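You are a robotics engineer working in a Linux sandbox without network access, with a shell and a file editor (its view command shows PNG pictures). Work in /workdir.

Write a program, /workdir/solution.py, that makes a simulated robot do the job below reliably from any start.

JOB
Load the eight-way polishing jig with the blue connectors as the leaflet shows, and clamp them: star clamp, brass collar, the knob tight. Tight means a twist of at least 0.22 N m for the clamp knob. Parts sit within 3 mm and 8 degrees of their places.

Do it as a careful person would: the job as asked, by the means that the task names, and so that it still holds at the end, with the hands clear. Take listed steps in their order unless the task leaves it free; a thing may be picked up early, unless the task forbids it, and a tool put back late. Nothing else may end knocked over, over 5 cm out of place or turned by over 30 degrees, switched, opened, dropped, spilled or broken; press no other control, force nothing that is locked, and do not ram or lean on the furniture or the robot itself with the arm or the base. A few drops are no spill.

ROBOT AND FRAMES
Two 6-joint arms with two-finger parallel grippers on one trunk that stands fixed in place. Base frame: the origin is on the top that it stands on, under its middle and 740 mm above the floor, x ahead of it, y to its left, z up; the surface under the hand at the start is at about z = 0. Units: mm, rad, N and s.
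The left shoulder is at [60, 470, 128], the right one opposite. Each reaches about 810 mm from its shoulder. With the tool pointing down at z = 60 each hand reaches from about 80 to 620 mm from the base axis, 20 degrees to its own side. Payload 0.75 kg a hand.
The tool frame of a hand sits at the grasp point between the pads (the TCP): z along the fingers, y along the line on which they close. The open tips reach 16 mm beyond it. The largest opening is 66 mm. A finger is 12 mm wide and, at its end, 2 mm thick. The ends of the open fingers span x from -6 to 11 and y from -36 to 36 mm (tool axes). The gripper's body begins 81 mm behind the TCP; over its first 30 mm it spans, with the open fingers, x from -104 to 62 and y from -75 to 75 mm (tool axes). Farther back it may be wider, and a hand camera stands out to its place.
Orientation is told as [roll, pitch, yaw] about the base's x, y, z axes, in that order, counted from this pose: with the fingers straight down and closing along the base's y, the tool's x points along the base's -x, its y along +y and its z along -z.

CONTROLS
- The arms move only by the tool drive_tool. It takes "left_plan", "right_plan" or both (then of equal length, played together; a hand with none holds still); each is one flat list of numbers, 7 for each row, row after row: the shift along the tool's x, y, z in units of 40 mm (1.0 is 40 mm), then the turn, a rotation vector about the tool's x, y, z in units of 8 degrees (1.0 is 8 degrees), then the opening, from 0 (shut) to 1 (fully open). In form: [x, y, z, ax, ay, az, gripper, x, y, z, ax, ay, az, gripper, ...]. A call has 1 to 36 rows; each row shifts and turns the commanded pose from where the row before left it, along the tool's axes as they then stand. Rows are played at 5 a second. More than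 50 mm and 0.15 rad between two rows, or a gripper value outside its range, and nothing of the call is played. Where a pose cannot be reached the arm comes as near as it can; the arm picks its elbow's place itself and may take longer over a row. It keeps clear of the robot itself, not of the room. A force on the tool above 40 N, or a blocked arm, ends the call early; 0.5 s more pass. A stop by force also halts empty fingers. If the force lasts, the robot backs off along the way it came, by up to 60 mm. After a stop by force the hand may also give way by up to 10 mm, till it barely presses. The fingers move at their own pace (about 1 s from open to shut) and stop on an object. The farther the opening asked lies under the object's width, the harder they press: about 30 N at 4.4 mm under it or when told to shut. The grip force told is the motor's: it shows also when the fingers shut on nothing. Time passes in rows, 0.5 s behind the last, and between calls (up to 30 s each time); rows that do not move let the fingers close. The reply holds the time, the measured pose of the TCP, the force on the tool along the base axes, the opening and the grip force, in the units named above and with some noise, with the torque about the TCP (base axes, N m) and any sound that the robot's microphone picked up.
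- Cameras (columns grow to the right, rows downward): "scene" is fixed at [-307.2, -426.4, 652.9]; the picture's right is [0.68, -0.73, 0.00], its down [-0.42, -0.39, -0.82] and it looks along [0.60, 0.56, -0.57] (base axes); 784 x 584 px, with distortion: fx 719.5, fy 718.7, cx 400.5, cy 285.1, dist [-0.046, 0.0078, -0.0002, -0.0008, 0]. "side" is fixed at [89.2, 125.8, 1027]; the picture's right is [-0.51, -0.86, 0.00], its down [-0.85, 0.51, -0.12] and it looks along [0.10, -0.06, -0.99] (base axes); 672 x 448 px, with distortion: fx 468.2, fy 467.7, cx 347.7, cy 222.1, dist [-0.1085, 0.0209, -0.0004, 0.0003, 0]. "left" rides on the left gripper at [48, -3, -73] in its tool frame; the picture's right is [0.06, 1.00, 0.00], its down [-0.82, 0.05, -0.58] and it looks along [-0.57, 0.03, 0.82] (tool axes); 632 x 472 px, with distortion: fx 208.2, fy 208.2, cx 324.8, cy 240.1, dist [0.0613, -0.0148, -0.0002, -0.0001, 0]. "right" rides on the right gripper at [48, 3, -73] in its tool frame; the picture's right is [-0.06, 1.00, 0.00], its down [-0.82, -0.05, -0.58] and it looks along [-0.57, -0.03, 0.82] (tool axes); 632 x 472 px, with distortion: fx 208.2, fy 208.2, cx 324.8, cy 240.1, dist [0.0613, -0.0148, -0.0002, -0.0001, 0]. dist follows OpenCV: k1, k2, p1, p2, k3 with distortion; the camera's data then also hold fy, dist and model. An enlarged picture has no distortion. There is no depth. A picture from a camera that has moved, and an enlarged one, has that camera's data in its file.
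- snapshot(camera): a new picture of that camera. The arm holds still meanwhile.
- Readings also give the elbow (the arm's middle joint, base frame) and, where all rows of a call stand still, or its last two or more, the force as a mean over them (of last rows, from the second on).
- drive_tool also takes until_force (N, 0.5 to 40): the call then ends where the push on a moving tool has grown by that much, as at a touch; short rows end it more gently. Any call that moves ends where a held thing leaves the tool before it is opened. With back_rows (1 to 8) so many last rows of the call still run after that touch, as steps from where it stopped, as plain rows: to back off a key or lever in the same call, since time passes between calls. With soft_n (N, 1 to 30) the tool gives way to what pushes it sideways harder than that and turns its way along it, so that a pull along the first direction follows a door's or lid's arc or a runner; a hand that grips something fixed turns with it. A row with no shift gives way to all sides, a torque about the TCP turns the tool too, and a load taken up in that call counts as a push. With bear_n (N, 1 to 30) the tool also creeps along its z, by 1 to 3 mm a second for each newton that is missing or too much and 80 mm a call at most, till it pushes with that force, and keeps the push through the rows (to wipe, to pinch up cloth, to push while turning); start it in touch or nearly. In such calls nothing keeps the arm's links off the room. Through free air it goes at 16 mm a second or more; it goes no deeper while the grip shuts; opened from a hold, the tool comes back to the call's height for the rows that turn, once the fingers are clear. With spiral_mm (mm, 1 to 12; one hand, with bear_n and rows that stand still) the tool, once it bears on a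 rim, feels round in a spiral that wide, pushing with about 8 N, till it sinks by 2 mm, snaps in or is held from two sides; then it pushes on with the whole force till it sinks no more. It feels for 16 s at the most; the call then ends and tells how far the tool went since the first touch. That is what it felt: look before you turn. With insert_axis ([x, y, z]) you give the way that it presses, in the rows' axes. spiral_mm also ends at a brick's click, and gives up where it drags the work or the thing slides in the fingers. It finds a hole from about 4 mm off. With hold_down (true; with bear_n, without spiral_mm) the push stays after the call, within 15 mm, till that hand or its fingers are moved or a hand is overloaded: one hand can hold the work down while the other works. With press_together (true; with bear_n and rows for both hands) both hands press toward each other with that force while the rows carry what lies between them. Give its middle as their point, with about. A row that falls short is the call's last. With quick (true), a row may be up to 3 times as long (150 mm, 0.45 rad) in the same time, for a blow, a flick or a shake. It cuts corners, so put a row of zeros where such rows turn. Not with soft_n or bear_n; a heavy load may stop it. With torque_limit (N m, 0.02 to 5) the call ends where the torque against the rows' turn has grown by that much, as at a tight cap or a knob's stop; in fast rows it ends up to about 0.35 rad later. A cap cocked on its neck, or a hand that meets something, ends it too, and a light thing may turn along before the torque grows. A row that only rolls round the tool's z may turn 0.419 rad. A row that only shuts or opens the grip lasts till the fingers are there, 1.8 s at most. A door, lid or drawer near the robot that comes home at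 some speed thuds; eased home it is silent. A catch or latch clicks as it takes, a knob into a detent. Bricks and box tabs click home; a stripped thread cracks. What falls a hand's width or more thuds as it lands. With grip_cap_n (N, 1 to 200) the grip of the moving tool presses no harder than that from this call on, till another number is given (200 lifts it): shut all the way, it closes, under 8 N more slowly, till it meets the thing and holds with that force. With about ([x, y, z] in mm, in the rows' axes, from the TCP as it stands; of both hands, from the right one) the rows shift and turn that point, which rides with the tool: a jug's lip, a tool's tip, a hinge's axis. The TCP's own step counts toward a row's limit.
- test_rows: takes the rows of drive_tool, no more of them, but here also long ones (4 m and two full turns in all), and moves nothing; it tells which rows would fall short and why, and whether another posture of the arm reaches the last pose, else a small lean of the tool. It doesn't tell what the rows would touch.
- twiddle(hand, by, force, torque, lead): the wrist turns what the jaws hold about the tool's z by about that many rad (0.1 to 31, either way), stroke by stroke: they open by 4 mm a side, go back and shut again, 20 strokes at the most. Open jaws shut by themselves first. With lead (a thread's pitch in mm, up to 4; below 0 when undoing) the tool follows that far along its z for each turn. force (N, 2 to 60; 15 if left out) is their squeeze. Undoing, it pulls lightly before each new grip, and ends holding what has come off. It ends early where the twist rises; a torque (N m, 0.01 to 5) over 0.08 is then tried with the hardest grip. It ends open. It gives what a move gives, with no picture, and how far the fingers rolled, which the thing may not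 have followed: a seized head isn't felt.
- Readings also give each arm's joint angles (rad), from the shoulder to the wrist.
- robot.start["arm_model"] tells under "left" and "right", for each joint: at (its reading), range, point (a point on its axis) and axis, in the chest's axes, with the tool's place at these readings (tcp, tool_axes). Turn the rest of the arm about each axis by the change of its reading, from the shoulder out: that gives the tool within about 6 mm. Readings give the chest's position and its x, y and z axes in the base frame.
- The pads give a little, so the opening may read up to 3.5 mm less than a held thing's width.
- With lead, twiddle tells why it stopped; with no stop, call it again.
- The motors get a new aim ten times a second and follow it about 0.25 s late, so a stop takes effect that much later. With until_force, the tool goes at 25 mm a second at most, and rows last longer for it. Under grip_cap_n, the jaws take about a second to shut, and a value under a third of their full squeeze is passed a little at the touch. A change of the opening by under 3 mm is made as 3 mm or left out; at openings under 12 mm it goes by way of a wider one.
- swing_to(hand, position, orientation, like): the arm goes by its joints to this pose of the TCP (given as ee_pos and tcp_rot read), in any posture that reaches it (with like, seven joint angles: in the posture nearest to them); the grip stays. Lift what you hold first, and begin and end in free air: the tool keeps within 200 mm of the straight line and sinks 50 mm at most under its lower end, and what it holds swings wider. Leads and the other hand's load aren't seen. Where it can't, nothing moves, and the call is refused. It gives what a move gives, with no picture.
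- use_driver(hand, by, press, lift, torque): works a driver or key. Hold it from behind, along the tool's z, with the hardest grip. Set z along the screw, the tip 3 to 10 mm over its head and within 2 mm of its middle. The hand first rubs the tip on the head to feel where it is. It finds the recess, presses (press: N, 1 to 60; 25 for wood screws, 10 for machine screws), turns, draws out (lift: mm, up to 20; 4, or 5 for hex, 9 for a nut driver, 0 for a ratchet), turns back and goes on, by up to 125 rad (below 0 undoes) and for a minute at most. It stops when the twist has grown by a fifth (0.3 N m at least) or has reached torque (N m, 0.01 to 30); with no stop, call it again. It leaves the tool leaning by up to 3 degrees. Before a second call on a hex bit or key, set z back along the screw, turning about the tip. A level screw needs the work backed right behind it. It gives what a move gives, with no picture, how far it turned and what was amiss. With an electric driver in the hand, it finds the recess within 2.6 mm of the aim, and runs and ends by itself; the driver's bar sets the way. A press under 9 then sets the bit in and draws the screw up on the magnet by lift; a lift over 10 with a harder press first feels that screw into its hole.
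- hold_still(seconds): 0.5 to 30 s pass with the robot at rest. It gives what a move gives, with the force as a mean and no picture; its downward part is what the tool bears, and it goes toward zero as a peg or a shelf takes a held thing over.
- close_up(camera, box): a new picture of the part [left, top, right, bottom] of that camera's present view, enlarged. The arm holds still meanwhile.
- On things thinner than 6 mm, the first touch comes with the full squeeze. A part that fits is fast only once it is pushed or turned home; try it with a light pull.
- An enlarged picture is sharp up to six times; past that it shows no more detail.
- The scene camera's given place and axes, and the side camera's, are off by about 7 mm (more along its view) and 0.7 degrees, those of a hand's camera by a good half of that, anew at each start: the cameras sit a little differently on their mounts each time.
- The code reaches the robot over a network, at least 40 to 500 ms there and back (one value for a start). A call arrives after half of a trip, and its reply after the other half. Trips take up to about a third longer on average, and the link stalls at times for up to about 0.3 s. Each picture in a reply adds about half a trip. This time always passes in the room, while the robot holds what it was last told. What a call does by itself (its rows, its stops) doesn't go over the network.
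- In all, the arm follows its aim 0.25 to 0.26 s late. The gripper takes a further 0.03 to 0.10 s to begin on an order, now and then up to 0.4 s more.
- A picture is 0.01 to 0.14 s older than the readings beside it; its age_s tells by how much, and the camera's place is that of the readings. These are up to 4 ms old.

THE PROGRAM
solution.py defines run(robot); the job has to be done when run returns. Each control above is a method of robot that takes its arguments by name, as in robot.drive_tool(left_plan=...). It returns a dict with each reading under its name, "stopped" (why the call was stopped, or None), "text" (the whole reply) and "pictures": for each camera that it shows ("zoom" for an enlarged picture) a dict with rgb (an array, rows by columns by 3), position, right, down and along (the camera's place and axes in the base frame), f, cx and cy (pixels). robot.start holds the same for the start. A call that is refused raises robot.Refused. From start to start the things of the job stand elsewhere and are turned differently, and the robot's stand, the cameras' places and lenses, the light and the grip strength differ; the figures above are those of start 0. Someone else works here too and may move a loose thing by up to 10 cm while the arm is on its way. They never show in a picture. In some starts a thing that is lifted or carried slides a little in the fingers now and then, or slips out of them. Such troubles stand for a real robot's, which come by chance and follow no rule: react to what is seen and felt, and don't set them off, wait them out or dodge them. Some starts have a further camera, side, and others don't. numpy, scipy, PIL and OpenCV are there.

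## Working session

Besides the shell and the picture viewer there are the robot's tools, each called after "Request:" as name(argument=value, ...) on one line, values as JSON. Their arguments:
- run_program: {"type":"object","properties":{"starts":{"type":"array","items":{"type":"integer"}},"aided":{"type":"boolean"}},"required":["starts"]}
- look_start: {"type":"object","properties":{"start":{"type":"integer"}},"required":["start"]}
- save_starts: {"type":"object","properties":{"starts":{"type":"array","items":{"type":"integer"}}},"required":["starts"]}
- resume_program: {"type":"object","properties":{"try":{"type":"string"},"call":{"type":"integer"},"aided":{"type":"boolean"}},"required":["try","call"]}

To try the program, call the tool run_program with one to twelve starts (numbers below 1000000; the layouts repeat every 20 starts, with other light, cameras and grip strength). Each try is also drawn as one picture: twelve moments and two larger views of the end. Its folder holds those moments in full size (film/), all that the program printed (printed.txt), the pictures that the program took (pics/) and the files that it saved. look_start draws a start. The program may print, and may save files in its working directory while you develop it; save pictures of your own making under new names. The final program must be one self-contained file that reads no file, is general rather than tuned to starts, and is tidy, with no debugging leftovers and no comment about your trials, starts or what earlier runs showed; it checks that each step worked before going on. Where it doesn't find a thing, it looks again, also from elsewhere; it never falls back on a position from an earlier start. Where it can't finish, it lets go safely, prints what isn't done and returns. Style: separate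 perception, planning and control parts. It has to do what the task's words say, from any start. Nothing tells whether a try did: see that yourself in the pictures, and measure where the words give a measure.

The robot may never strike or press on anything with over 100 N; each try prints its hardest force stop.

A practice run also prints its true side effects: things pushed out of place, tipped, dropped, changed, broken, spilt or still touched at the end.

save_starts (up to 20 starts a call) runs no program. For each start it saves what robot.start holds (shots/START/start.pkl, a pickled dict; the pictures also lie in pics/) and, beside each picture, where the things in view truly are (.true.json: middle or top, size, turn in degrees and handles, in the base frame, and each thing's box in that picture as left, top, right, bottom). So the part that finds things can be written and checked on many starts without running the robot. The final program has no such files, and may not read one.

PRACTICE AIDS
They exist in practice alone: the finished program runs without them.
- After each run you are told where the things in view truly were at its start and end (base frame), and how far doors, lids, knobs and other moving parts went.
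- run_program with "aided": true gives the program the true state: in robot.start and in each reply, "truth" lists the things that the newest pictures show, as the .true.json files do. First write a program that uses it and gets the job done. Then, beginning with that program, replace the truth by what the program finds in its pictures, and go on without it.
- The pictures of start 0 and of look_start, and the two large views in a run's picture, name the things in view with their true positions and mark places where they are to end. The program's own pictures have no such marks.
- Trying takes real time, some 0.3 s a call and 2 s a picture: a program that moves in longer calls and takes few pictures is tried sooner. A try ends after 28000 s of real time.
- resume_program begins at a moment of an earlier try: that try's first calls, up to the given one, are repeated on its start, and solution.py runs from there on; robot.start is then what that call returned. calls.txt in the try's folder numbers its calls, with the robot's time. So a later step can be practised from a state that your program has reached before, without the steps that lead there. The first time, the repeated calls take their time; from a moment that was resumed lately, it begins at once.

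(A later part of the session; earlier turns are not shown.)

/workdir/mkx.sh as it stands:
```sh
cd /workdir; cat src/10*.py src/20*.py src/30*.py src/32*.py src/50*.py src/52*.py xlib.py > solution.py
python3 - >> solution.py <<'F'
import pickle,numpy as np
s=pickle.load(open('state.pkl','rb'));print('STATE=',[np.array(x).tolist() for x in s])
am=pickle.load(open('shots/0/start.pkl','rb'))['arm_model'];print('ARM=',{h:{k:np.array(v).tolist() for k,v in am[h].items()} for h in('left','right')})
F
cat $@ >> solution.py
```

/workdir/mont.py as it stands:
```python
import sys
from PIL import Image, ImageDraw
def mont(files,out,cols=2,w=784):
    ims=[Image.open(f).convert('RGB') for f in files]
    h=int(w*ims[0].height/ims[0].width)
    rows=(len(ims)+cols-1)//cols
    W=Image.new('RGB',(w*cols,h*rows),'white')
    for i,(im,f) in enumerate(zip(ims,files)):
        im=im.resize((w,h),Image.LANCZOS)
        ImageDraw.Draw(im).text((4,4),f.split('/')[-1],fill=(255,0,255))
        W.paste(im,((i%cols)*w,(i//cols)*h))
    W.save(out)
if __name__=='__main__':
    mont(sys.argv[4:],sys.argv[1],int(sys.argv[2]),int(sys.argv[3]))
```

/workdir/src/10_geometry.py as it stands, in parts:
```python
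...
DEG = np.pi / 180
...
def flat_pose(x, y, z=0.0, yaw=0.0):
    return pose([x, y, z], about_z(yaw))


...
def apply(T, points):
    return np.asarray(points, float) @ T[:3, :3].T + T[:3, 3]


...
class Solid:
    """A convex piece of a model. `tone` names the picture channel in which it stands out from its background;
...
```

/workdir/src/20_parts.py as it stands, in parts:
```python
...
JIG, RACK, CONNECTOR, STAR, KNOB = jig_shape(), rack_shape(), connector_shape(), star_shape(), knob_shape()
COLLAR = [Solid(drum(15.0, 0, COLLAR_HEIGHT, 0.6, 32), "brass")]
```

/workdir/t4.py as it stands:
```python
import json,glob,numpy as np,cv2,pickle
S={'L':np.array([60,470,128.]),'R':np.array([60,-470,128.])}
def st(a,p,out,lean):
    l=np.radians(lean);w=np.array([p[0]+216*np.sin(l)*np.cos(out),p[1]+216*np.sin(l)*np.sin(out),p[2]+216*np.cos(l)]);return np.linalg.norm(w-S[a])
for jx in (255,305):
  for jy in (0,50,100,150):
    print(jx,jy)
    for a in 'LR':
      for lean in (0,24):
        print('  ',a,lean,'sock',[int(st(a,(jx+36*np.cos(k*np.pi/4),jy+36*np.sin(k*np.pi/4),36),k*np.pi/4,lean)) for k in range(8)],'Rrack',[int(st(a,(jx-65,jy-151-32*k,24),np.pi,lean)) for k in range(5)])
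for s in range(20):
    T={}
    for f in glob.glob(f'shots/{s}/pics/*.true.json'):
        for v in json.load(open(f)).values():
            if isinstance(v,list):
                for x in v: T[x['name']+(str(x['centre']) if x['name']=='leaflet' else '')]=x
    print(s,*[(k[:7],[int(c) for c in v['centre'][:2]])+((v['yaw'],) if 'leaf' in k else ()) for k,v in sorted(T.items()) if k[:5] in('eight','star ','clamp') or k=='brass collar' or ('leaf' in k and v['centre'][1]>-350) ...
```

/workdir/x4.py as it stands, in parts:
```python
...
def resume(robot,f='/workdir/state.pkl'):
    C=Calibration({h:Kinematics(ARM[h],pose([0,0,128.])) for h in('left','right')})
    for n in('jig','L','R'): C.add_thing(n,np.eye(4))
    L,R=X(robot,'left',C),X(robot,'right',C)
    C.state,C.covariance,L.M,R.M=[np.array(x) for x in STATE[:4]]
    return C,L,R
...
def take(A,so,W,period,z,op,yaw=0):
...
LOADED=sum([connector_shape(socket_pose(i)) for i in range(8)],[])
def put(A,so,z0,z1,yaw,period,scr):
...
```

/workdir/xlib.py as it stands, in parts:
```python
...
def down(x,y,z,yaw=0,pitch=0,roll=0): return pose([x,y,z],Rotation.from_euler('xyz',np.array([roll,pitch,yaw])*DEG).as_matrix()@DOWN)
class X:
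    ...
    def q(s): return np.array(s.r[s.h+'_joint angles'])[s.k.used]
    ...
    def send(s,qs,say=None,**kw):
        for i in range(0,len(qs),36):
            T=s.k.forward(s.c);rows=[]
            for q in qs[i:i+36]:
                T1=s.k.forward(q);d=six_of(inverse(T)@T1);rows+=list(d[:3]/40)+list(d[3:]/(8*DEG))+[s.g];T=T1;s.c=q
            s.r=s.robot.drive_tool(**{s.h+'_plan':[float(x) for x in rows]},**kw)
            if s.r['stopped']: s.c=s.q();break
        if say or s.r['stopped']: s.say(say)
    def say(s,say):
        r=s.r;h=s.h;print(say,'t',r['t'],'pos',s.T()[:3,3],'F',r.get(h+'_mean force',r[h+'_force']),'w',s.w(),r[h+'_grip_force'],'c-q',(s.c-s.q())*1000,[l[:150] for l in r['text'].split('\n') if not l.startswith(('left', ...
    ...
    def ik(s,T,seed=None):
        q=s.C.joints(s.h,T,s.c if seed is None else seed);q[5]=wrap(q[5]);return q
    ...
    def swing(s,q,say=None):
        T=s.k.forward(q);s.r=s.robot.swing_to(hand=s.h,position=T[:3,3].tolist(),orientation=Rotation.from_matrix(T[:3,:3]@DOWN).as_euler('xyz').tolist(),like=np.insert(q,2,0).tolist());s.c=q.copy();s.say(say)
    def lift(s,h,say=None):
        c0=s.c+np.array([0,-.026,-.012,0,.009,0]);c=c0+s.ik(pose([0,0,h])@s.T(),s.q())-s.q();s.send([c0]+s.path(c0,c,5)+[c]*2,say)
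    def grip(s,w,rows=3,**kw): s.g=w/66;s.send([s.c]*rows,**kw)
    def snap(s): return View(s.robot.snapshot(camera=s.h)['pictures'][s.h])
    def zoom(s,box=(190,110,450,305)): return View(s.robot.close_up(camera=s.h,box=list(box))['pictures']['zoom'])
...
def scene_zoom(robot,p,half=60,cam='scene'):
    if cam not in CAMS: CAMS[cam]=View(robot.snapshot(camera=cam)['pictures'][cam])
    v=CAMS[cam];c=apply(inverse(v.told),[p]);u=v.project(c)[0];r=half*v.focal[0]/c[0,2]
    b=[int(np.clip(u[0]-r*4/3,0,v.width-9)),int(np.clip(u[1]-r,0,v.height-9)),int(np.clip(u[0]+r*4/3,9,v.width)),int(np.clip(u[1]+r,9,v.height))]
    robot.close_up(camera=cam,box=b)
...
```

```bash
cd /workdir && cat xlib.py x3.py x4.py; cat runs/014_start0/calls.txt | tail -40
```

```text
np.set_printoptions(linewidth=200,suppress=True,precision=2)
U=np.array([1,1,1,DEG,DEG,DEG])
VERB=0;CAMS={}
BACK=np.array([.008,-.04,-.03,.012,.03,.012])
def tool_pose(r,h): return pose(r[h+'_ee_pos'],Rotation.from_euler('xyz',r[h+'_tcp_rot']).as_matrix()@DOWN)
def down(x,y,z,yaw=0,pitch=0,roll=0): return pose([x,y,z],Rotation.from_euler('xyz',np.array([roll,pitch,yaw])*DEG).as_matrix()@DOWN)
class X:
    def __init__(s,robot,h,C):
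        s.robot=robot;s.h=h;s.r=robot.start;s.C=C;s.k=C.arms[h];s.c=s.q();s.g=s.w()/66;s.held=None
    def q(s): return np.array(s.r[s.h+'_joint angles'])[s.k.used]
    def w(s): return s.r[s.h+'_gripper_width']
    def T(s): return s.C.tool(s.h,s.q())
    def send(s,qs,say=None,**kw):
        for i in range(0,len(qs),36):
            T=s.k.forward(s.c);rows=[]
            for q in qs[i:i+36]:
                T1=s.k.forward(q);d=six_of(inverse(T)@T1);rows+=list(d[:3]/40)+list(d[3:]/(8*DEG))+[s.g];T=T1;s.c=q
            s.r=s.robot.drive_tool(**{s.h+'_plan':[float(x) for x in rows]},**kw)
            if s.r['stopped']: s.c=s.q();break
        if say or s.r['stopped']: s.say(say)
    def say(s,say):
        r=s.r;h=s.h;print(say,'t',r['t'],'pos',s.T()[:3,3],'F',r.get(h+'_mean force',r[h+'_force']),'w',s.w(),r[h+'_grip_force'],'c-q',(s.c-s.q())*1000,[l[:150] for l in r['text'].split('\n') if not l.startswith(('left','right','t:','chest','truth'))][:4] or '')
    def path(s,q0,q1,step=30):
        T0,T1=s.k.forward(q0),s.k.forward(q1)
        n=int(max(1,np.ceil(norm(T0[:3,3]-T1[:3,3])/step),np.ceil((np.abs(q1-q0)[[0,3,5]].sum()+abs((q1-q0)[[1,2,4]].sum()))/.13)));out=[]
        for i in range(1,n+1):
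            q=q0+(q1-q0)*i/n;T=s.k.forward(q);T[:3,3]=T0[:3,3]+(T1[:3,3]-T0[:3,3])*i/n;q2=s.k.solve(T,q);out.append(q if q2 is None else q2)
        return out
    def ik(s,T,seed=None):
        q=s.C.joints(s.h,T,s.c if seed is None else seed);q[5]=wrap(q[5]);return q
    def pull(s,T):
        d=apply(T,[0,0,-200])-s.k.points[1];m=np.sqrt(588**2-d[2]**2);h=norm(d[:2])
        return T if h<m else pose([*(d[:2]*(m/h-1)),0])@T
    def go(s,*Ts,still=2):
        qs=[s.c]
        for T in Ts: qs+=s.path(qs[-1],s.ik(s.pull(T),qs[-1]))
        s.send(qs[1:]+[qs[-1]]*still)
    def approach(s,c):
        s.send([c+BACK*f for f in (1,1,.6,.3,.1,0,0)])
    def shift(s,T,step=3,still=2,**kw):
        c=s.c+s.ik(T,s.q())-s.q();s.send(s.path(s.c,c,step)+[c]*still,**kw)
    def swing(s,q,say=None):
        T=s.k.forward(q);s.r=s.robot.swing_to(hand=s.h,position=T[:3,3].tolist(),orientation=Rotation.from_matrix(T[:3,:3]@DOWN).as_euler('xyz').tolist(),like=np.insert(q,2,0).tolist());s.c=q.copy();s.say(say)
    def lift(s,h,say=None):
        c0=s.c+np.array([0,-.026,-.012,0,.009,0]);c=c0+s.ik(pose([0,0,h])@s.T(),s.q())-s.q();s.send([c0]+s.path(c0,c,5)+[c]*2,say)
    def grip(s,w,rows=3,**kw): s.g=w/66;s.send([s.c]*rows,**kw)
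    def snap(s): return View(s.robot.snapshot(camera=s.h)['pictures'][s.h])
    def zoom(s,box=(190,110,450,305)): return View(s.robot.close_up(camera=s.h,box=list(box))['pictures']['zoom'])
    def screens(s): return [(finger_shape(s.w()),inverse(s.M),1.0)]+([(s.held[0],inverse(s.M)@s.held[1],1.5)] if s.held else [])
    def mount(s):
        v=s.zoom((195,130,455,325));told=inverse(tool_pose(s.r,s.h))@v.told
        F=finger_shape(s.w());G=inverse(told);best=None
        for d in (-9,-4.5,0,4.5,9):
            T=swing_onto(v,F,pose([0,0,d])@G,0.13)
            f=fit_outline([v],F,G,doubt_of([3,3,5],.005,told),[.02,.012,.008,.005],start=T)
            if best is None or f.count>best.count: best=f
        s.M=inverse(best.T);print('mount',best.support)
    def look(s,name,so,wide=.04,v=None,scr=()):
        v=v or s.snap();q=s.q();T0,P,_=s.C.expect(s.h,q,name);G=inverse(s.M)@T0;scr=s.screens()+[(a,G,m) for a,m in scr]
        f=fit_outline([v],so,G,2*P,[.03,.02,.01,.007],scr,start=swing_onto(v,so,G,wide,scr))
        z=s.C.correct(s.h,q,name,s.M@f.T,4*f.covariance) if f.support>.5 else None
        VERB and print('  look',name,round(f.support,2),f.count,six_of(inverse(T0)@s.M@f.T)/U,z and round(z,1))
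        return s.M@f.T
    def servo(s,name,so,goal,tol=.6,n=5,point=(0,0,16),scr=()):
        s.approach(s.c)
        for i in range(n):
            S=s.look(name,so,scr=scr);D=S@goal;e=apply(D,point)-point;e=S[:3,:3].T@e;a=turn_of(D[:3,:3])/DEG
            (VERB or i==n-1) and print(' servo',e,a)
            if norm(e[:2])<tol and norm(a)<1.2 or i==n-1: s.e=(i,e);return S
            s.approach(s.c+s.ik(s.T()@D,s.q())-s.q())
def scene_zoom(robot,p,half=60,cam='scene'):
    if cam not in CAMS: CAMS[cam]=View(robot.snapshot(camera=cam)['pictures'][cam])
    v=CAMS[cam];c=apply(inverse(v.told),[p]);u=v.project(c)[0];r=half*v.focal[0]/c[0,2]
    b=[int(np.clip(u[0]-r*4/3,0,v.width-9)),int(np.clip(u[1]-r,0,v.height-9)),int(np.clip(u[0]+r*4/3,9,v.width)),int(np.clip(u[1]+r,9,v.height))]
    robot.close_up(camera=cam,box=b)
def setup(robot):
    th=robot.start['truth'];xs=[t['centre'] for t in th if 'connector' in t['name']]
    jx=xs[0][0]+65;jy=max(c[1] for c in xs)-279
    C=Calibration({h:Kinematics(robot.start['arm_model'][h],pose([0,0,128.])) for h in('left','right')})
    C.add_thing('jig',flat_pose(jx,jy));C.add_thing('L',flat_pose(jx-65,jy+215));C.add_thing('R',flat_pose(jx-65,jy-215))
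    L,R=X(robot,'left',C),X(robot,'right',C)
    R.go(down(260,-330,200));L.go(down(260,330,200))
    for A,sg,nm in ((R,-1,'R'),(L,1,'L')):
        A.mount()
        A.go(down(jx+20,jy+120*sg,220));A.look('jig',JIG,.15)
        A.go(down(jx-25,jy+25*sg,150,-45*sg));A.look('jig',JIG,.08)
        A.go(down(jx+25,jy+25*sg,150,-135*sg));A.look('jig',JIG,.08)
        A.go(down(jx-65,jy+215*sg,150));A.look(nm,RACK,.08)
        A.go(down(260,480*sg,220))
    return C,L,R,jx,jy
def grasp(depth,lean=0,x=2.5):
    # tool pose in the connector frame;the camera is on the connector's +x side
    return pose([0,0,BODY_HEIGHT-depth])@pose(rotation=turn([0,lean*DEG,0])@np.diag([1.,-1,-1]))@pose([-x,0,-16])
def pick(L,rack,k,depth=8,lean=0,op=17,x=2.5):
    C=L.C;G=slot_pose(k)@flat_pose(0,0,0,np.pi)@grasp(depth,lean,x);W=C.place(rack);L.g=op/66;L.held=None
    L.go(pose([0,0,120])@W@G,pose([0,0,55])@W@G)
    scr=[(sum([connector_shape(slot_pose(i)) for i in range(5)],[]),1.)]
    S=L.servo(rack,RACK,pose([0,0,50])@G,1.5,scr=scr)
    L.shift(L.T()@S@pose([0,0,16])@G,6)
    S=L.servo(rack,RACK,pose([0,0,16])@G,1.,scr=scr)
    L.shift(L.T()@S@G);S=L.look(rack,RACK,scr=scr);print('miss',six_of(S@G)/U)
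    return S,S@slot_pose(k)@flat_pose(0,0,0,np.pi)
def see_held(L,H,so=None,sig=([1,2,1.5],[.04,.06,.04])):
    so=so or CONNECTOR
    v=L.zoom();Mi=inverse(L.M);scr=[(finger_shape(L.w()),Mi,0.2)]
    f=fit_outline([v],so,Mi@H,doubt_of(sig[0],sig[1],pose([0,0,16])),[.03,.02,.012,.008,.005],scr)
    print('held',round(f.support,2),f.count,six_of(inverse(H)@L.M@f.T)/U,'pos',(L.M@f.T)[:3,3])
    return L.M@f.T
import pickle
def run(robot):
    C,L,R,jx,jy=setup(robot);done=[]
    for A,rack,slots,socks in ((R,'R',(4,2,1,0),(4,5,6,7)),(L,'L',(0,1,3,4),(0,1,2,3))):
        for k,n in zip(slots,socks):
            print('=====',k,n)
            S,H=pick(A,rack,k,depth=9,lean=24 if A is R else 0,x=3.5)
            A.grip(0);A.lift(25);H[1,3]=0;H=see_held(A,H,sig=([1,1,.4],[.04,.05,.03]));A.held=(CONNECTOR,H)
            G=socket_pose(n)@inverse(H);W=C.place('jig')
            A.go(pose([0,0,90])@A.T(),pose([0,0,110])@W@G,pose([0,0,60])@W@G)
            scr=[(sum([connector_shape(socket_pose(i)) for i in done],[]),1.)]
            S=A.servo('jig',JIG,pose([0,0,50])@G,2,scr=scr)
            A.shift(A.T()@S@pose([0,0,14])@G,6)
            S=A.servo('jig',JIG,pose([0,0,14])@G,1.,n=3,point=H[:3,3],scr=scr);print(A.e)
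            def foot():
                S=A.look('jig',JIG,scr=scr);f=six_of(inverse(S@socket_pose(n))@H)/U;print('   foot',f);return f
            ax=[float(x) for x in -H[:3,2]];A.send([A.c]*12,'in',bear_n=3,insert_axis=ax)
            if foot()[2]>4:
                A.send([A.c]*3,'spiral',bear_n=4,spiral_mm=4,insert_axis=ax);foot()
            done.append(n);A.zoom()
            A.grip(13);A.c=A.q()+np.array([0,.008,.008,0,-.004,0]);A.lift(45,'up');A.held=None
            A.go(pose([0,0,60])@A.T())
        A.go(down(260,480*(1 if A is L else -1),220))
    scene_zoom(robot,[jx,jy,40],70)
    pickle.dump((C.state,C.covariance,L.M,R.M,L.c,R.c),open('state.pkl','wb'))
import pickle
def resume(robot,f='/workdir/state.pkl'):
    C=Calibration({h:Kinematics(ARM[h],pose([0,0,128.])) for h in('left','right')})
    for n in('jig','L','R'): C.add_thing(n,np.eye(4))
    L,R=X(robot,'left',C),X(robot,'right',C)
    C.state,C.covariance,L.M,R.M=[np.array(x) for x in STATE[:4]]
    return C,L,R
def locate(A,so,W,period,v=None,wide=.08):
    v=v or A.snap();G=inverse(A.T()@A.M)@W;scr=A.screens();best=None
    for a in np.arange(0,period,15*DEG):
        G1=G@flat_pose(0,0,0,a)
        f=fit_outline([v],so,G1,doubt_of([10,10,.7],[.004,.004,.2]),[.03,.02,.01,.007],scr,start=swing_onto(v,so,G1,wide,scr))
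        if best is None or f.count>best.count: best=f
    W1=A.T()@A.M@best.T;print('locate',round(best.support,2),best.count,six_of(W1)/U);return W1
def take(A,so,W,period,z,op,yaw=0):
    A.g=1;A.held=None;A.go(down(*W[:2,3],170,yaw),down(*W[:2,3],110,yaw));W=locate(A,so,W,period)
    G=lambda W,h:down(*W[:2,3],z+16+h,yaw) @pose([-3.5,0,0])
    if period>20*DEG: yaw=yaw+wrap(yaw_of(W)-yaw*DEG,period)/DEG
    A.g=op/66;A.go(G(W,30));A.approach(A.c)
    for i in range(4):
        W=locate(A,so,W,.01,wide=.03);e=(G(W,25)-A.T())[:3,3];print(e)
        if norm(e[:2])<1: break
        A.approach(A.c+A.ik(G(W,25),A.q())-A.q())
    A.shift(G(W,0),4);W=locate(A,so,W,.01,wide=.02);H=inverse(A.T())@W
    A.grip(0,say='shut');A.lift(30);H=see_held(A,H,so,([1,1.5,.7],[.03,.03,.05]));A.held=(so,H);return H
LOADED=sum([connector_shape(socket_pose(i)) for i in range(8)],[])
def put(A,so,z0,z1,yaw,period,scr):
    H=A.held[1];W=A.C.place('jig')
    a=yaw*DEG-yaw_of(pose(rotation=DOWN@H[:3,:3]).T) if 0 else yaw*DEG+yaw_of(pose(rotation=DOWN@H[:3,:3]))
    if period: a=np.round(a/period)*period
    G=lambda z:flat_pose(0,0,z,a)@inverse(H)
    T=A.T();T[2,3]=170;A.go(T,W@G(z0+35),W@G(z0+12))
    S=A.servo('jig',JIG,G(z0+4),.8,point=H[:3,3],scr=scr);print(A.e)
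    def foot():
        S=A.look('jig',JIG,scr=scr);f=six_of(inverse(S@flat_pose(0,0,0,a))@H)/U;print('   foot',f);scene_zoom(A.robot,W[:3,3]+[0,0,75],60);return f
    foot();A.zoom((100,60,540,390))
    return foot
def run(robot):
    C,L,R=resume(robot)
    take(L,STAR,flat_pose(344,327),45*DEG,18,48)
    foot=put(L,STAR,100,44,-60,45*DEG,[(LOADED,1.)])
    for i in range(5):
        L.send([L.c]*8,'in',bear_n=4);foot()
    L.zoom((100,60,540,390))
    L.say('before');L.swing(L.q(),'swing');L.grip(42,say='open');L.lift(70,'up');L.held=None;L.snap();scene_zoom(robot,[305,0,75],60)
    L.swing(L.ik(down(260,480,220)),'far')
299 498.3 s drive_tool
300 498.4 s snapshot
301 500.4 s drive_tool
302 500.5 s snapshot
303 503.0 s drive_tool
304 503.1 s snapshot
305 504.7 s drive_tool
306 507.3 s drive_tool
307 507.4 s close_up
308 511.9 s drive_tool
309 513.9 s drive_tool
310 513.9 s snapshot
311 516.0 s drive_tool
312 516.1 s snapshot
313 516.3 s snapshot
314 516.5 s snapshot
315 516.6 s close_up
316 516.7 s close_up
317 518.9 s drive_tool
318 519.0 s snapshot
319 519.2 s close_up
320 521.6 s drive_tool
321 521.6 s snapshot
322 521.9 s close_up
323 524.1 s drive_tool
324 524.2 s snapshot
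325 524.4 s close_up
326 526.6 s drive_tool
327 526.7 s snapshot
328 526.9 s close_up
329 529.2 s drive_tool
330 529.2 s snapshot
331 529.5 s close_up
332 529.6 s close_up
333 530.5 s swing_to
334 531.8 s drive_tool
335 536.0 s drive_tool
336 536.1 s snapshot
337 536.2 s close_up
338 538.5 s swing_to
```

View /workdir/start0/pics/000_scene.png

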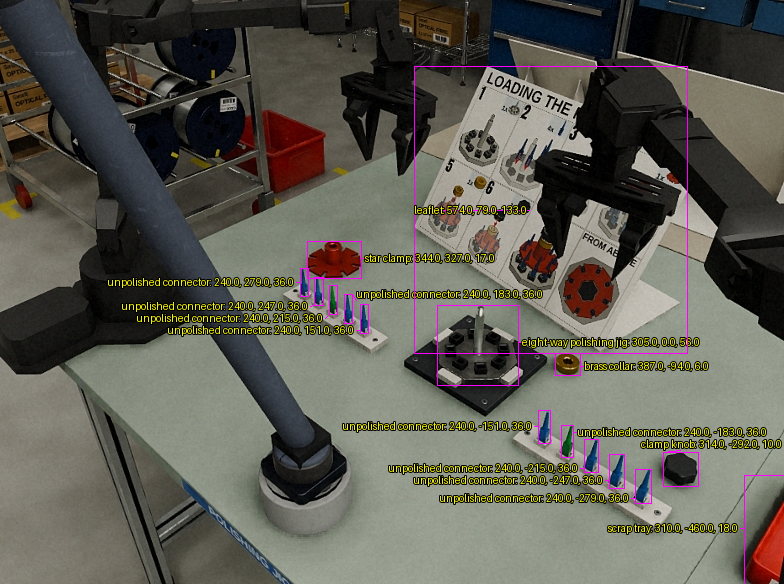

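```bash
cd /workdir && cat shots/0/pics/*scene.true.json 2>/dev/null | head -c 3500; ls shots/0 shots/0/pics runs/014_start0 runs/014_start0/pics; python3 t4.py | head -60
```

```text
{"time_s": 0.0, "things": [{"name": "unpolished connector", "centre": [240.0, 279.0, 36.0], "size": [9.0, 7.0, 52.0], "yaw": -90.0, "tilt": 0, "foot_top_z": [10.0, 62.0], "box": [300, 268, 308, 296]}, {"name": "unpolished connector", "centre": [240.0, 247.0, 36.0], "size": [9.0, 7.0, 52.0], "yaw": -90.0, "tilt": 0, "foot_top_z": [10.0, 62.0], "box": [314, 277, 323, 305]}, {"name": "unpolished connector", "centre": [240.0, 183.0, 36.0], "size": [9.0, 7.0, 52.0], "yaw": -90.0, "tilt": 0, "foot_top_z": [10.0, 62.0], "box": [344, 294, 352, 323]}, {"name": "unpolished connector", "centre": [240.0, 151.0, 36.0], "size": [9.0, 7.0, 52.0], "yaw": -90.0, "tilt": 0, "foot_top_z": [10.0, 62.0], "box": [360, 304, 368, 333]}, {"name": "unpolished connector", "centre": [240.0, -151.0, 36.0], "size": [9.0, 7.0, 52.0], "yaw": -90.0, "tilt": 0, "foot_top_z": [10.0, 62.0], "box": [538, 410, 550, 443]}, {"name": "unpolished connector", "centre": [240.0, -215.0, 36.0], "size": [9.0, 7.0, 52.0], "yaw": -90.0, "tilt": 0, "foot_top_z": [10.0, 62.0], "box": [584, 439, 598, 472]}, {"name": "unpolished connector", "centre": [240.0, -247.0, 36.0], "size": [9.0, 7.0, 52.0], "yaw": -90.0, "tilt": 0, "foot_top_z": [10.0, 62.0], "box": [609, 454, 624, 488]}, {"name": "unpolished connector", "centre": [240.0, -279.0, 36.0], "size": [9.0, 7.0, 52.0], "yaw": -90.0, "tilt": 0, "foot_top_z": [10.0, 62.0], "box": [635, 469, 651, 503]}, {"name": "star clamp", "centre": [344.0, 327.0, 17.0], "size": [92.0, 92.0, 34.0], "yaw": 115.0, "tilt": 0, "foot_top_z": [0.0, 34.0], "box": [307, 241, 361, 278]}, {"name": "brass collar", "centre":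 [387.0, -94.0, 6.0], "size": [32.0, 30.0, 12.0], "yaw": -49.0, "tilt": 0, "foot_top_z": [0.0, 12.0], "box": [555, 353, 580, 375]}, {"name": "clamp knob", "centre": [314.0, -292.0, 10.0], "size": [37.0, 37.0, 20.0], "yaw": 58.0, "tilt": 0, "foot_top_z": [0.0, 20.0], "box": [663, 452, 698, 486]}, {"name": "unpolished connector", "centre": [240.0, -183.0, 36.0], "size": [9.0, 7.0, 52.0], "yaw": -90.0, "tilt": 0, "foot_top_z": [10.0, 62.0], "box": [561, 425, 573, 457]}, {"name": "unpolished connector", "centre": [240.0, 215.0, 36.0], "size": [9.0, 7.0, 52.0], "yaw": -90.0, "tilt": 0, "foot_top_z": [10.0, 62.0], "box": [329, 285, 337, 314]}, {"name": "eight-way polishing jig", "centre": [305.0, 0.0, 56.0], "size": [104.0, 104.0, 88.0], "yaw": -90.0, "tilt": 0, "foot_top_z": [12.0, 100.0], "box": [437, 305, 518, 385]}, {"name": "leaflet", "centre": [574.0, 79.0, 133.0], "size": [420.0, 193.0, 265.0], "yaw": -100.0, "tilt": 0, "foot_top_z": [0.0, 265.0], "box": [414, 66, 687, 353]}, {"name": "scrap tray", "centre": [310.0, -460.0, 18.0], "size": [120.0, 160.0, 35.0], "yaw": -90.0, "tilt": 0, "foot_top_z": [0.0, 35.0], "box": [744, 475, 799, 587]}]}runs/014_start0:
calls.txt
film
film.png
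pics
printed.txt
solution.py

runs/014_start0/pics:
340_left.json
340_left.png
343_left.json
343_left.png
345_left.json
345_left.png
347_left.json
347_left.png
350_zoom.json
350_zoom.png
354_left.json
354_left.png
356_left.json
356_left.png
357_left.json
357_left.png
358_scene.json
358_scene.png
359_zoom.json
359_zoom.png
360_zoom.json
360_zoom.png
362_left.json
362_left.png
363_zoom.json
363_zoom.png
365_left.json
365_left.png
366_zoom.json
366_zoom.png
368_left.json
368_left.png
369_zoom.json
369_zoom.png
371_left.json
371_left.png
372_zoom.json
372_zoom.png
374_left.json
374_left.png
375_zoom.json
375_zoom.png
376_zoom.json
376_zoom.png
380_left.json
380_left.png
381_zoom.json
381_zoom.png

shots/0:
pics
start.pkl

shots/0/pics:
000_left.json
000_left.png
000_left.true.json
000_right.json
000_right.png
000_right.true.json
000_scene.json
000_scene.png
000_scene.true.json
000_side.json
000_side.png
000_side.true.json
255 0
   L 0 sock [538, 511, 491, 491, 511, 538, 556, 556] Rrack [644, 675, 706, 737, 768]
   L 24 sock [577, 487, 411, 410, 486, 577, 633, 633] Rrack [629, 660, 692, 724, 755]
   R 0 sock [538, 556, 556, 538, 511, 491, 491, 511] Rrack [362, 334, 307, 281, 256]
   R 24 sock [577, 633, 633, 577, 486, 410, 411, 487] Rrack [335, 304, 274, 245, 216]
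255 50
   L 0 sock [495, 468, 448, 446, 465, 492, 511, 512] Rrack [596, 626, 657, 688, 719]
   L 24 sock [537, 448, 369, 364, 438, 529, 587, 590] Rrack [580, 611, 643, 674, 706]
   R 0 sock [582, 601, 602, 584, 557, 537, 536, 555] Rrack [406, 378, 349, 322, 295]
   R 24 sock [619, 678, 680, 625, 535, 457, 453, 527] Rrack [382, 352, 321, 291, 261]
255 100
   L 0 sock [453, 427, 406, 403, 421, 447, 467, 469] Rrack [548, 579, 609, 640, 671]
   L 24 sock [499, 413, 331, 319, 391, 481, 541, 548] Rrack [530, 562, 593, 625, 657]
   R 0 sock [627, 646, 648, 631, 604, 583, 581, 600] Rrack [452, 423, 394, 365, 337]
   R 24 sock [661, 723, 728, 674, 583, 505, 498, 568] Rrack [431, 400, 369, 338, 308]
255 150
   L 0 sock [413, 388, 366, 361, 378, 404, 424, 428] Rrack [501, 531, 561, 592, 623]
   L 24 sock [463, 380, 295, 276, 344, 434, 496, 507] Rrack [482, 513, 544, 576, 607]
   R 0 sock [673, 693, 695, 678, 651, 630, 628, 646] Rrack [499, 469, 439, 410, 381]
   R 24 sock [705, 769, 776, 723, 632, 553, 543, 611] Rrack [480, 448, 417, 386, 356]
305 0
   L 0 sock [561, 534, 513, 511, 529, 555, 575, 577] Rrack [656, 686, 717, 747, 778]
   L 24 sock [606, 517, 436, 426, 496, 588, 650, 657] Rrack [634, 666, 697, 728, 760]
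   R 0 sock [561, 577, 575, 555, 529, 511, 513, 534] Rrack [383, 356, 331, 307, 285]
   R 24 sock [606, 657, 650, 588, 496, 426, 436, 517] Rrack [344, 315, 286, 258, 231]
305 50
   L 0 sock [520, 494, 472, 468, 485, 511, 532, 535] Rrack [609, 639, 669, 699, 730]
   L 24 sock [568, 481, 398, 382, 449, 541, 605, 615] Rrack [585, 617, 648, 679, 711]
   R 0 sock [603, 621, 620, 600, 573, 555, 556, 577] Rrack [425, 398, 371, 345, 320]
   R 24 sock [646, 700, 696, 636, 544, 472, 477, 555] Rrack [391, 361, 332, 302, 274]
305 100
   L 0 sock [480, 455, 432, 426, 442, 468, 490, 494] Rrack [562, 592, 622, 652, 682]
   L 24 sock [532, 448, 362, 340, 403, 495, 561, 575] Rrack [537, 568, 599, 630, 662]
   R 0 sock [647, 665, 665, 646, 619, 600, 600, 620] Rrack [469, 441, 413, 386, 360]
   R 24 sock [687, 744, 743, 684, 592, 518, 519, 595] Rrack [439, 408, 378, 348, 319]
305 150
   L 0 sock [443, 418, 395, 387, 401, 427, 449, 455] Rrack [516, 545, 575, 605, 635]
   L 24 sock [499, 419, 331, 299, 358, 449, 517, 536] Rrack [488, 519, 550, 581, 613]
   R 0 sock [691, 710, 711, 692, 665, 645, 645, 664] Rrack [514, 485, 457, 429, 401]
   R 24 sock [729, 788, 790, 732, 640, 565, 563, 636] Rrack [486, 456, 425, 395, 365]
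0 ('brass c', [387, -94]) ('clamp k', [314, -292]) ('eight-w', [305, 0]) ('leaflet', [574, 79], -100.0) ('star cl', [344, 327])
1 ('brass c', [263, -235]) ('clamp k', [309, -172]) ('eight-w', [255, 0]) ('leaflet', [538, -72], -96.0) ('star cl', [44, 319])
2 ('brass c', [408, -153]) ('clamp k', [370, -95]) ('eight-w', [305, 50]) ('leaflet', [583, 14], -95.0) ('star cl', [131, 131])
3 ('brass c', [63, -189]) ('clamp k', [347, -131]) ('eight-w', [255, 100]) ('leaflet', [551, 86], -91.0) ('star cl', [315, 236])
4 ('brass c', [390, 264]) ('clamp k', [281, -144]) ('star cl', [275, 268])
5 ('brass c', [325, -167]) ('clamp k', [164, 22]) ('star cl', [108, 135])
6 ('brass c', [112, -129]) ('clamp k', [170, 74]) ('star cl', [72, 196])
7 ('brass c', [350, -155]) ('clamp k', [165, -99]) ('eight-w', [305, 50]) ('leaflet', [535, 146], -83.0) ('star cl', [341, 292])
8 ('brass c', [330, -211]) ('clamp k', [166, 80]) ('eight-w', [305, 50]) ('leaflet', [577, 12], -102.0) ('star cl', [118, 237])
9 ('brass c', [151, 133]) ('clamp k', [113, 16]) ('star cl', [342, 455])
10 ('brass c', [315, -97]) ('clamp k', [401, -157]) ('eight-w', [305, 0]) ('leaflet', [596, 112], -97.0) ('star cl', [84, 140])
11 ('brass c', [418, 23]) ('clamp k', [353, 107]) ('eight-w', [305, 0]) ('leaflet', [595, 8], -100.0) ('star cl', [128, 235])
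12 ('brass c', [137, 67]) ('clamp k', [119, -346]) ('eight-w', [255, 0]) ('leaflet', [503, -40], -86.0) ('star cl', [310, 268])
13 ('brass c', [183, -51]) ('clamp k', [43, -207]) ('eight-w', [305, 50]) ('leaflet', [506, 176], -86.0) ('star cl', [325, 225])
14 ('brass c', [142, -170]) ('clamp k', [453, -24]) ('eight-w', [305, 50]) ('leaflet', [607, -16], -94.0) ('star cl', [69, 314])
15 ('brass c', [424, -215]) ('clamp k', [136, -12]) ('eight-w', [305, 50]) ('leaflet', [553, 106], -97.0) ('star cl', [349, 352])
16 ('brass c', [374, -66]) ('clamp k', [305, -95]) ('eight-w', [305, 50]) ('leaflet', [599, 17], -101.0) ('star cl', [362, 207])
17 ('brass c', [346, -59]) ('clamp k', [402, 23]) ('eight-w', [305, 50]) ('leaflet', [568, 158], -93.0) ('star cl', [153, 35])
18 ('brass c', [357, 182]) ('clamp k', [398, -180]) ('eight-w', [305, 50]) ('leaflet', [537, 78], -88.0) ('star cl', [353, 293])
19 ('brass c', [405, 137]) ('clamp k', [348, -107]) ('eight-w', [255, 50]) ('leaflet', [558, 41], -91.0) ('star cl', [293, 225])
```

```bash
cd /workdir && python3 - <<'E'
s=open('x4.py').read()
s=s[:s.index('def run(robot)')]
open('x4lib.py','w').write(s)
E
cat > x5.py <<'E'
STARON=[Solid(apply(flat_pose(0,0,46),s.corners)) for s in STAR]
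def run(robot):
    C,L,R=resume(robot)
    R.swing(R.ik(down(370,-150,220)),'far')
    take(R,COLLAR,flat_pose(387,-94),15*DEG,3,50,yaw=60)
    foot=put(R,COLLAR,100,44,60,0,[(LOADED+STARON,1.)])
    for i in range(3):
        R.send([R.c]*8,'in',bear_n=4);foot()
    R.zoom((100,60,540,390))
    R.say('before');R.swing(R.q(),'swing');R.grip(46,say='open');R.lift(50,'up');R.held=None;R.snap();scene_zoom(robot,[305,0,75],60)
    take(R,KNOB,flat_pose(314,-292),60*DEG,8,54,yaw=60)
    foot=put(R,KNOB,100,44,60,0,[(LOADED+STARON,1.)])
E
sh mkx.sh x4lib.py x5.py
```

```text
(no output)
```

Request:
resume_program(try="014_start0", call=338, aided=true)

```text
start 0: the program ran to its end; ended at 607 s after 59 calls; force stops 0; side effects: pj knob is still touched; picture: runs/015_start0/film.png
truly, at the start (base frame, mm): unpolished connector middle [240.0, 279.0, 36.0], turned -90.0 degrees; unpolished connector middle [240.0, 247.0, 36.0], turned -90.0 degrees; unpolished connector middle [240.0, 183.0, 36.0], turned -90.0 degrees; unpolished connector middle [240.0, 151.0, 36.0], turned -90.0 degrees; unpolished connector middle [240.0, -151.0, 36.0], turned -90.0 degrees; unpolished connector middle [240.0, -215.0, 36.0], turned -90.0 degrees; unpolished connector middle [240.0, -247.0, 36.0], turned -90.0 degrees; unpolished connector middle [240.0, -279.0, 36.0], turned -90.0 degrees; star clamp middle [344.0, 327.0, 17.0], turned 115.0 degrees; brass collar middle [387.0, -94.0, 6.0], turned -49.0 degrees; clamp knob middle [314.0, -292.0, 10.0], turned 58.0 degrees; unpolished connector middle [240.0, -183.0, 36.0], turned -90.0 degrees; unpolished connector middle [240.0, 215.0, 36.0], turned -90.0 degrees; eight-way polishing jig middle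 [305.0, 0.0, 56.0], turned -90.0 degrees; leaflet middle [574.0, 79.0, 133.0], turned -100.0 degrees; scrap tray middle [310.0, -460.0, 18.0], turned -90.0 degrees
truly, at the end (base frame, mm): unpolished connector middle [279.0, 25.0, 48.0], turned -134.0 degrees; unpolished connector middle [304.0, 36.0, 48.0], turned -179.0 degrees; unpolished connector middle [330.0, 26.0, 48.0], turned 136.0 degrees; unpolished connector middle [341.0, 1.0, 48.0], turned 91.0 degrees; unpolished connector middle [269.0, 0.0, 48.0], turned -89.0 degrees; unpolished connector middle [280.0, -25.0, 48.0], turned -45.0 degrees; unpolished connector middle [305.0, -35.0, 48.0], turned 1.0 degrees; unpolished connector middle [331.0, -25.0, 48.0], turned 45.0 degrees; star clamp middle [305.0, 1.0, 63.0], turned 91.0 degrees; brass collar middle [305.0, 1.0, 86.0], turned -48.0 degrees; clamp knob middle [306.0, 1.0, 112.0], turned 30.0 degrees; eight-way polishing jig middle [305.0, 0.0, 56.0], turned -89.0 degrees; unpolished connector middle [240.0, -183.0, 36.0], turned -90.0 degrees; unpolished connector middle [240.0, 215.0, 36.0], turned -90.0 degrees; leaflet middle [574.0, 79.0, 133.0], turned -100.0 degrees
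far t 540.2 pos [ 368.62 -151.46  213.07] F [-10.5, -10.5, -7.2] w 12.9 0.0 c-q [  0.38  -1.41 -21.14  -0.7    8.32   5.16] 
locate 0.79 27 [387.56 -94.23   0.36  -0.     0.01  -0.98]
locate 0.63 24 [387.76 -94.39   0.75  -0.01   0.    -2.2 ]
[ 1.97  1.24 -0.34]
locate 0.5 21 [386.6  -94.66   0.99  -0.01  -0.    -3.06]
[-0.9  -0.24  1.24]
locate 0.39 27 [388.11 -94.97   1.53   0.     0.     0.73]
shut t 553.8 pos [389.5  -91.06  20.02] F [-2.04, -2.93, 3.98] w 29.8 30.3 c-q [ -0.51 -10.29   1.09   0.78  -3.95   3.61] 
held 0.31 43 [0.03 0.43 0.44 0.05 0.69 0.55] pos [ 4.04  0.52 20.03]
(2, array([-0.74, -0.04, -2.22]))
   foot [  0.76   0.   106.14   0.3   -0.03  -0.21]
in t 568.8 pos [308.95   3.88 105.65] F [0.44, 1.83, 4.58] w 29.8 29.7 c-q [ -1.3  -11.72 -62.41  -6.7   63.37  -0.56] 
   foot [ 0.39  0.66 85.47  0.29  0.07 -0.07]
in t 571.3 pos [307.47   4.21  99.48] F [0.21, 2.67, 8.07] w 29.8 30.2 c-q [ -3.3  -13.72 -79.41  -8.7   80.37  -0.56] 
   foot [-0.96  0.43 78.95  0.17  0.16  0.05]
in t 573.8 pos [307.32   3.8   98.85] F [-1.79, -1.13, 8.1] w 29.8 29.6 c-q [ -3.3  -13.72 -81.41  -8.7   80.37  -0.56] 
   foot [-0.99  0.46 78.96  0.18  0.14  0.05]
before t 573.8 pos [307.36   3.83  98.86] F [-1.79, -1.13, 8.1] w 29.8 29.6 c-q [ -3.3  -13.72 -81.41  -8.7   80.37  -0.56] 
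swing t 575.0 pos [307.36   3.83  98.86] F [-0.9, -1.6, 7.5] w 29.8 29.9 c-q [0. 0. 0. 0. 0. 0.] 
open t 576.8 pos [307.71   4.5   98.27] F [6.31, 12.04, 3.32] w 45.8 0.1 c-q [ 0.  0. -2.  0.  6.  0.] 
up t 580.2 pos [304.88   1.32 143.83] F [-0.73, -0.74, -6.36] w 45.8 0.1 c-q [ -2.   -26.91 -27.23   0.03   6.13  -2.28] 
locate 0.74 28 [ 314.55 -292.88    0.35   -0.      0.01   27.19]
locate 1.0 65 [ 314.48 -293.48    1.85   -0.01    0.     27.77]
[ 1.35 -1.02 -4.08]
locate 1.0 64 [ 315.01 -293.34    2.26   -0.01   -0.     27.79]
[-0.25  0.32 -0.06]
locate 1.0 68 [ 315.12 -293.6     1.86   -0.03   -0.01   27.67]
shut t 594.6 pos [ 315.8  -290.61   22.29] F [1.56, 1.38, 3.92] w 35.5 30.0 c-q [ 2.94 -8.89  0.87 -3.08  0.95  6.72] 
held 0.64 115 [ 1.03 -0.07  1.46  0.26 -0.18 -0.01] pos [ 2.9   0.08 20.53]
(1, array([-0.27,  0.33,  0.55]))
   foot [  0.23  -0.33 103.36  -0.13   0.14   0.06]
```

```bash
cd /workdir && ls runs/015_start0/pics | grep png | tr '\n' ' '; python3 mont.py /tmp/m.png 3 520 $(ls runs/015_start0/pics/*zoom.png)
```

```text
387_right.png 390_right.png 392_right.png 394_right.png 397_zoom.png 400_right.png 402_right.png 404_right.png 405_right.png 406_scene.png 407_zoom.png 408_zoom.png 410_right.png 411_zoom.png 413_right.png 414_zoom.png 416_right.png 417_zoom.png 418_zoom.png 422_right.png 423_zoom.png 425_right.png 428_right.png 430_right.png 432_right.png 436_zoom.png 439_right.png 441_right.png 442_right.png 443_zoom.png 444_zoom.png 
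```

View /tmp/m.png

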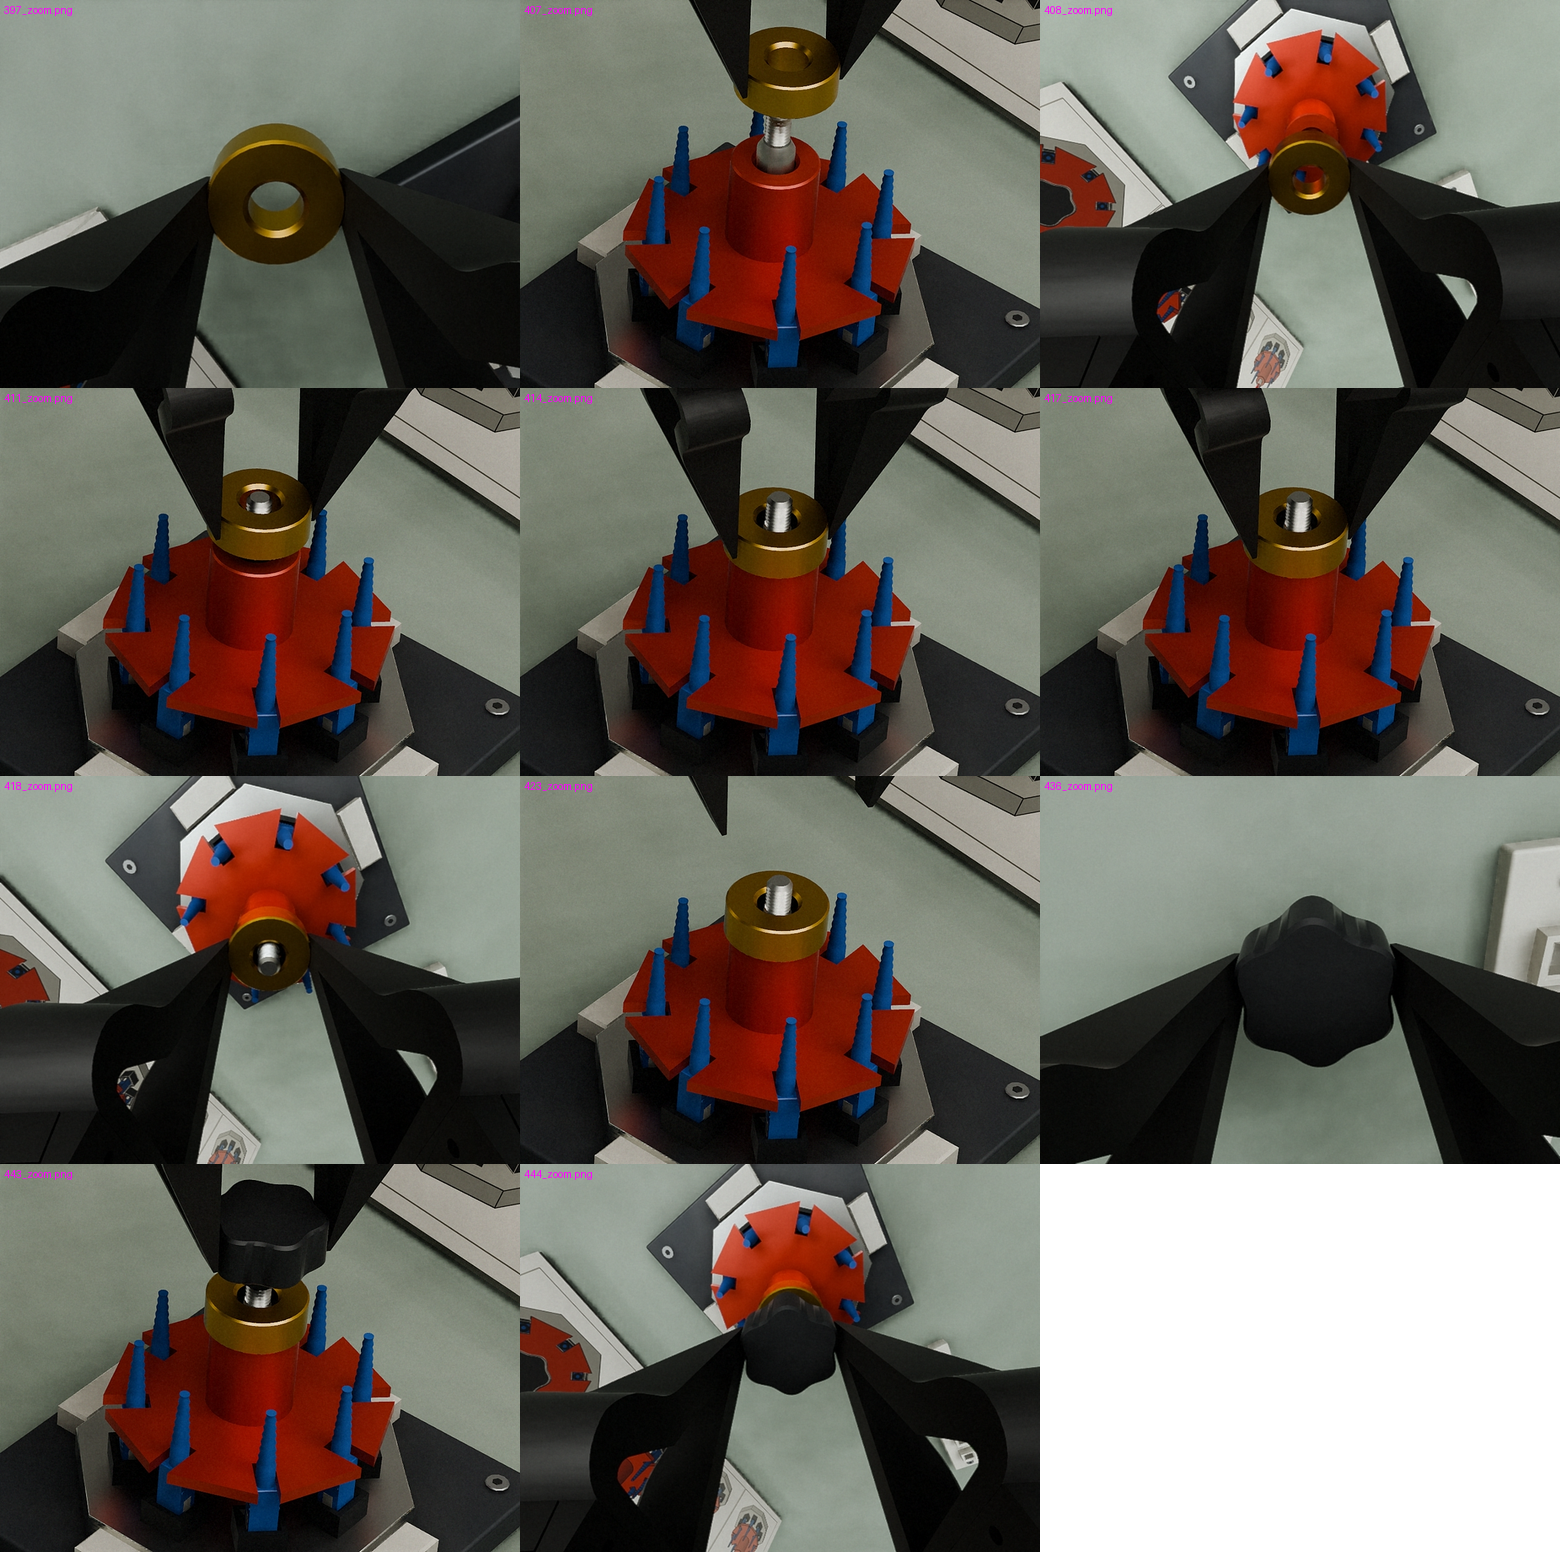

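```bash
cd /workdir && tail -3 runs/015_start0/calls.txt; cat > x5.py <<'E'
STARON=[Solid(apply(flat_pose(0,0,46),s.corners)) for s in STAR]
def tr(r): print([(t['name'],t['centre'],t['yaw'],t['tilt']) for t in r.get('truth',[]) if t['name'][:3] in('cla','bra','sta')])
def run(robot):
    C,L,R=resume(robot);R.g=0;R.swing(R.q(),'swing')
    def see():
        scene_zoom(robot,[305,0,90],40);tr(robot.snapshot(camera='right'))
    R.send([R.c]*8,'in',bear_n=4);see()
    R.swing(R.q(),'swing')
    for i in range(3):
        R.r=robot.twiddle(hand='right',by=6.28,force=15,torque=0.3,lead=1.25);R.say('tw');print(R.r['text']);see()
E
sh mkx.sh x4lib.py x5.py
```

```text
395 606.3 s snapshot
396 606.5 s close_up
397 606.6 s close_up
```

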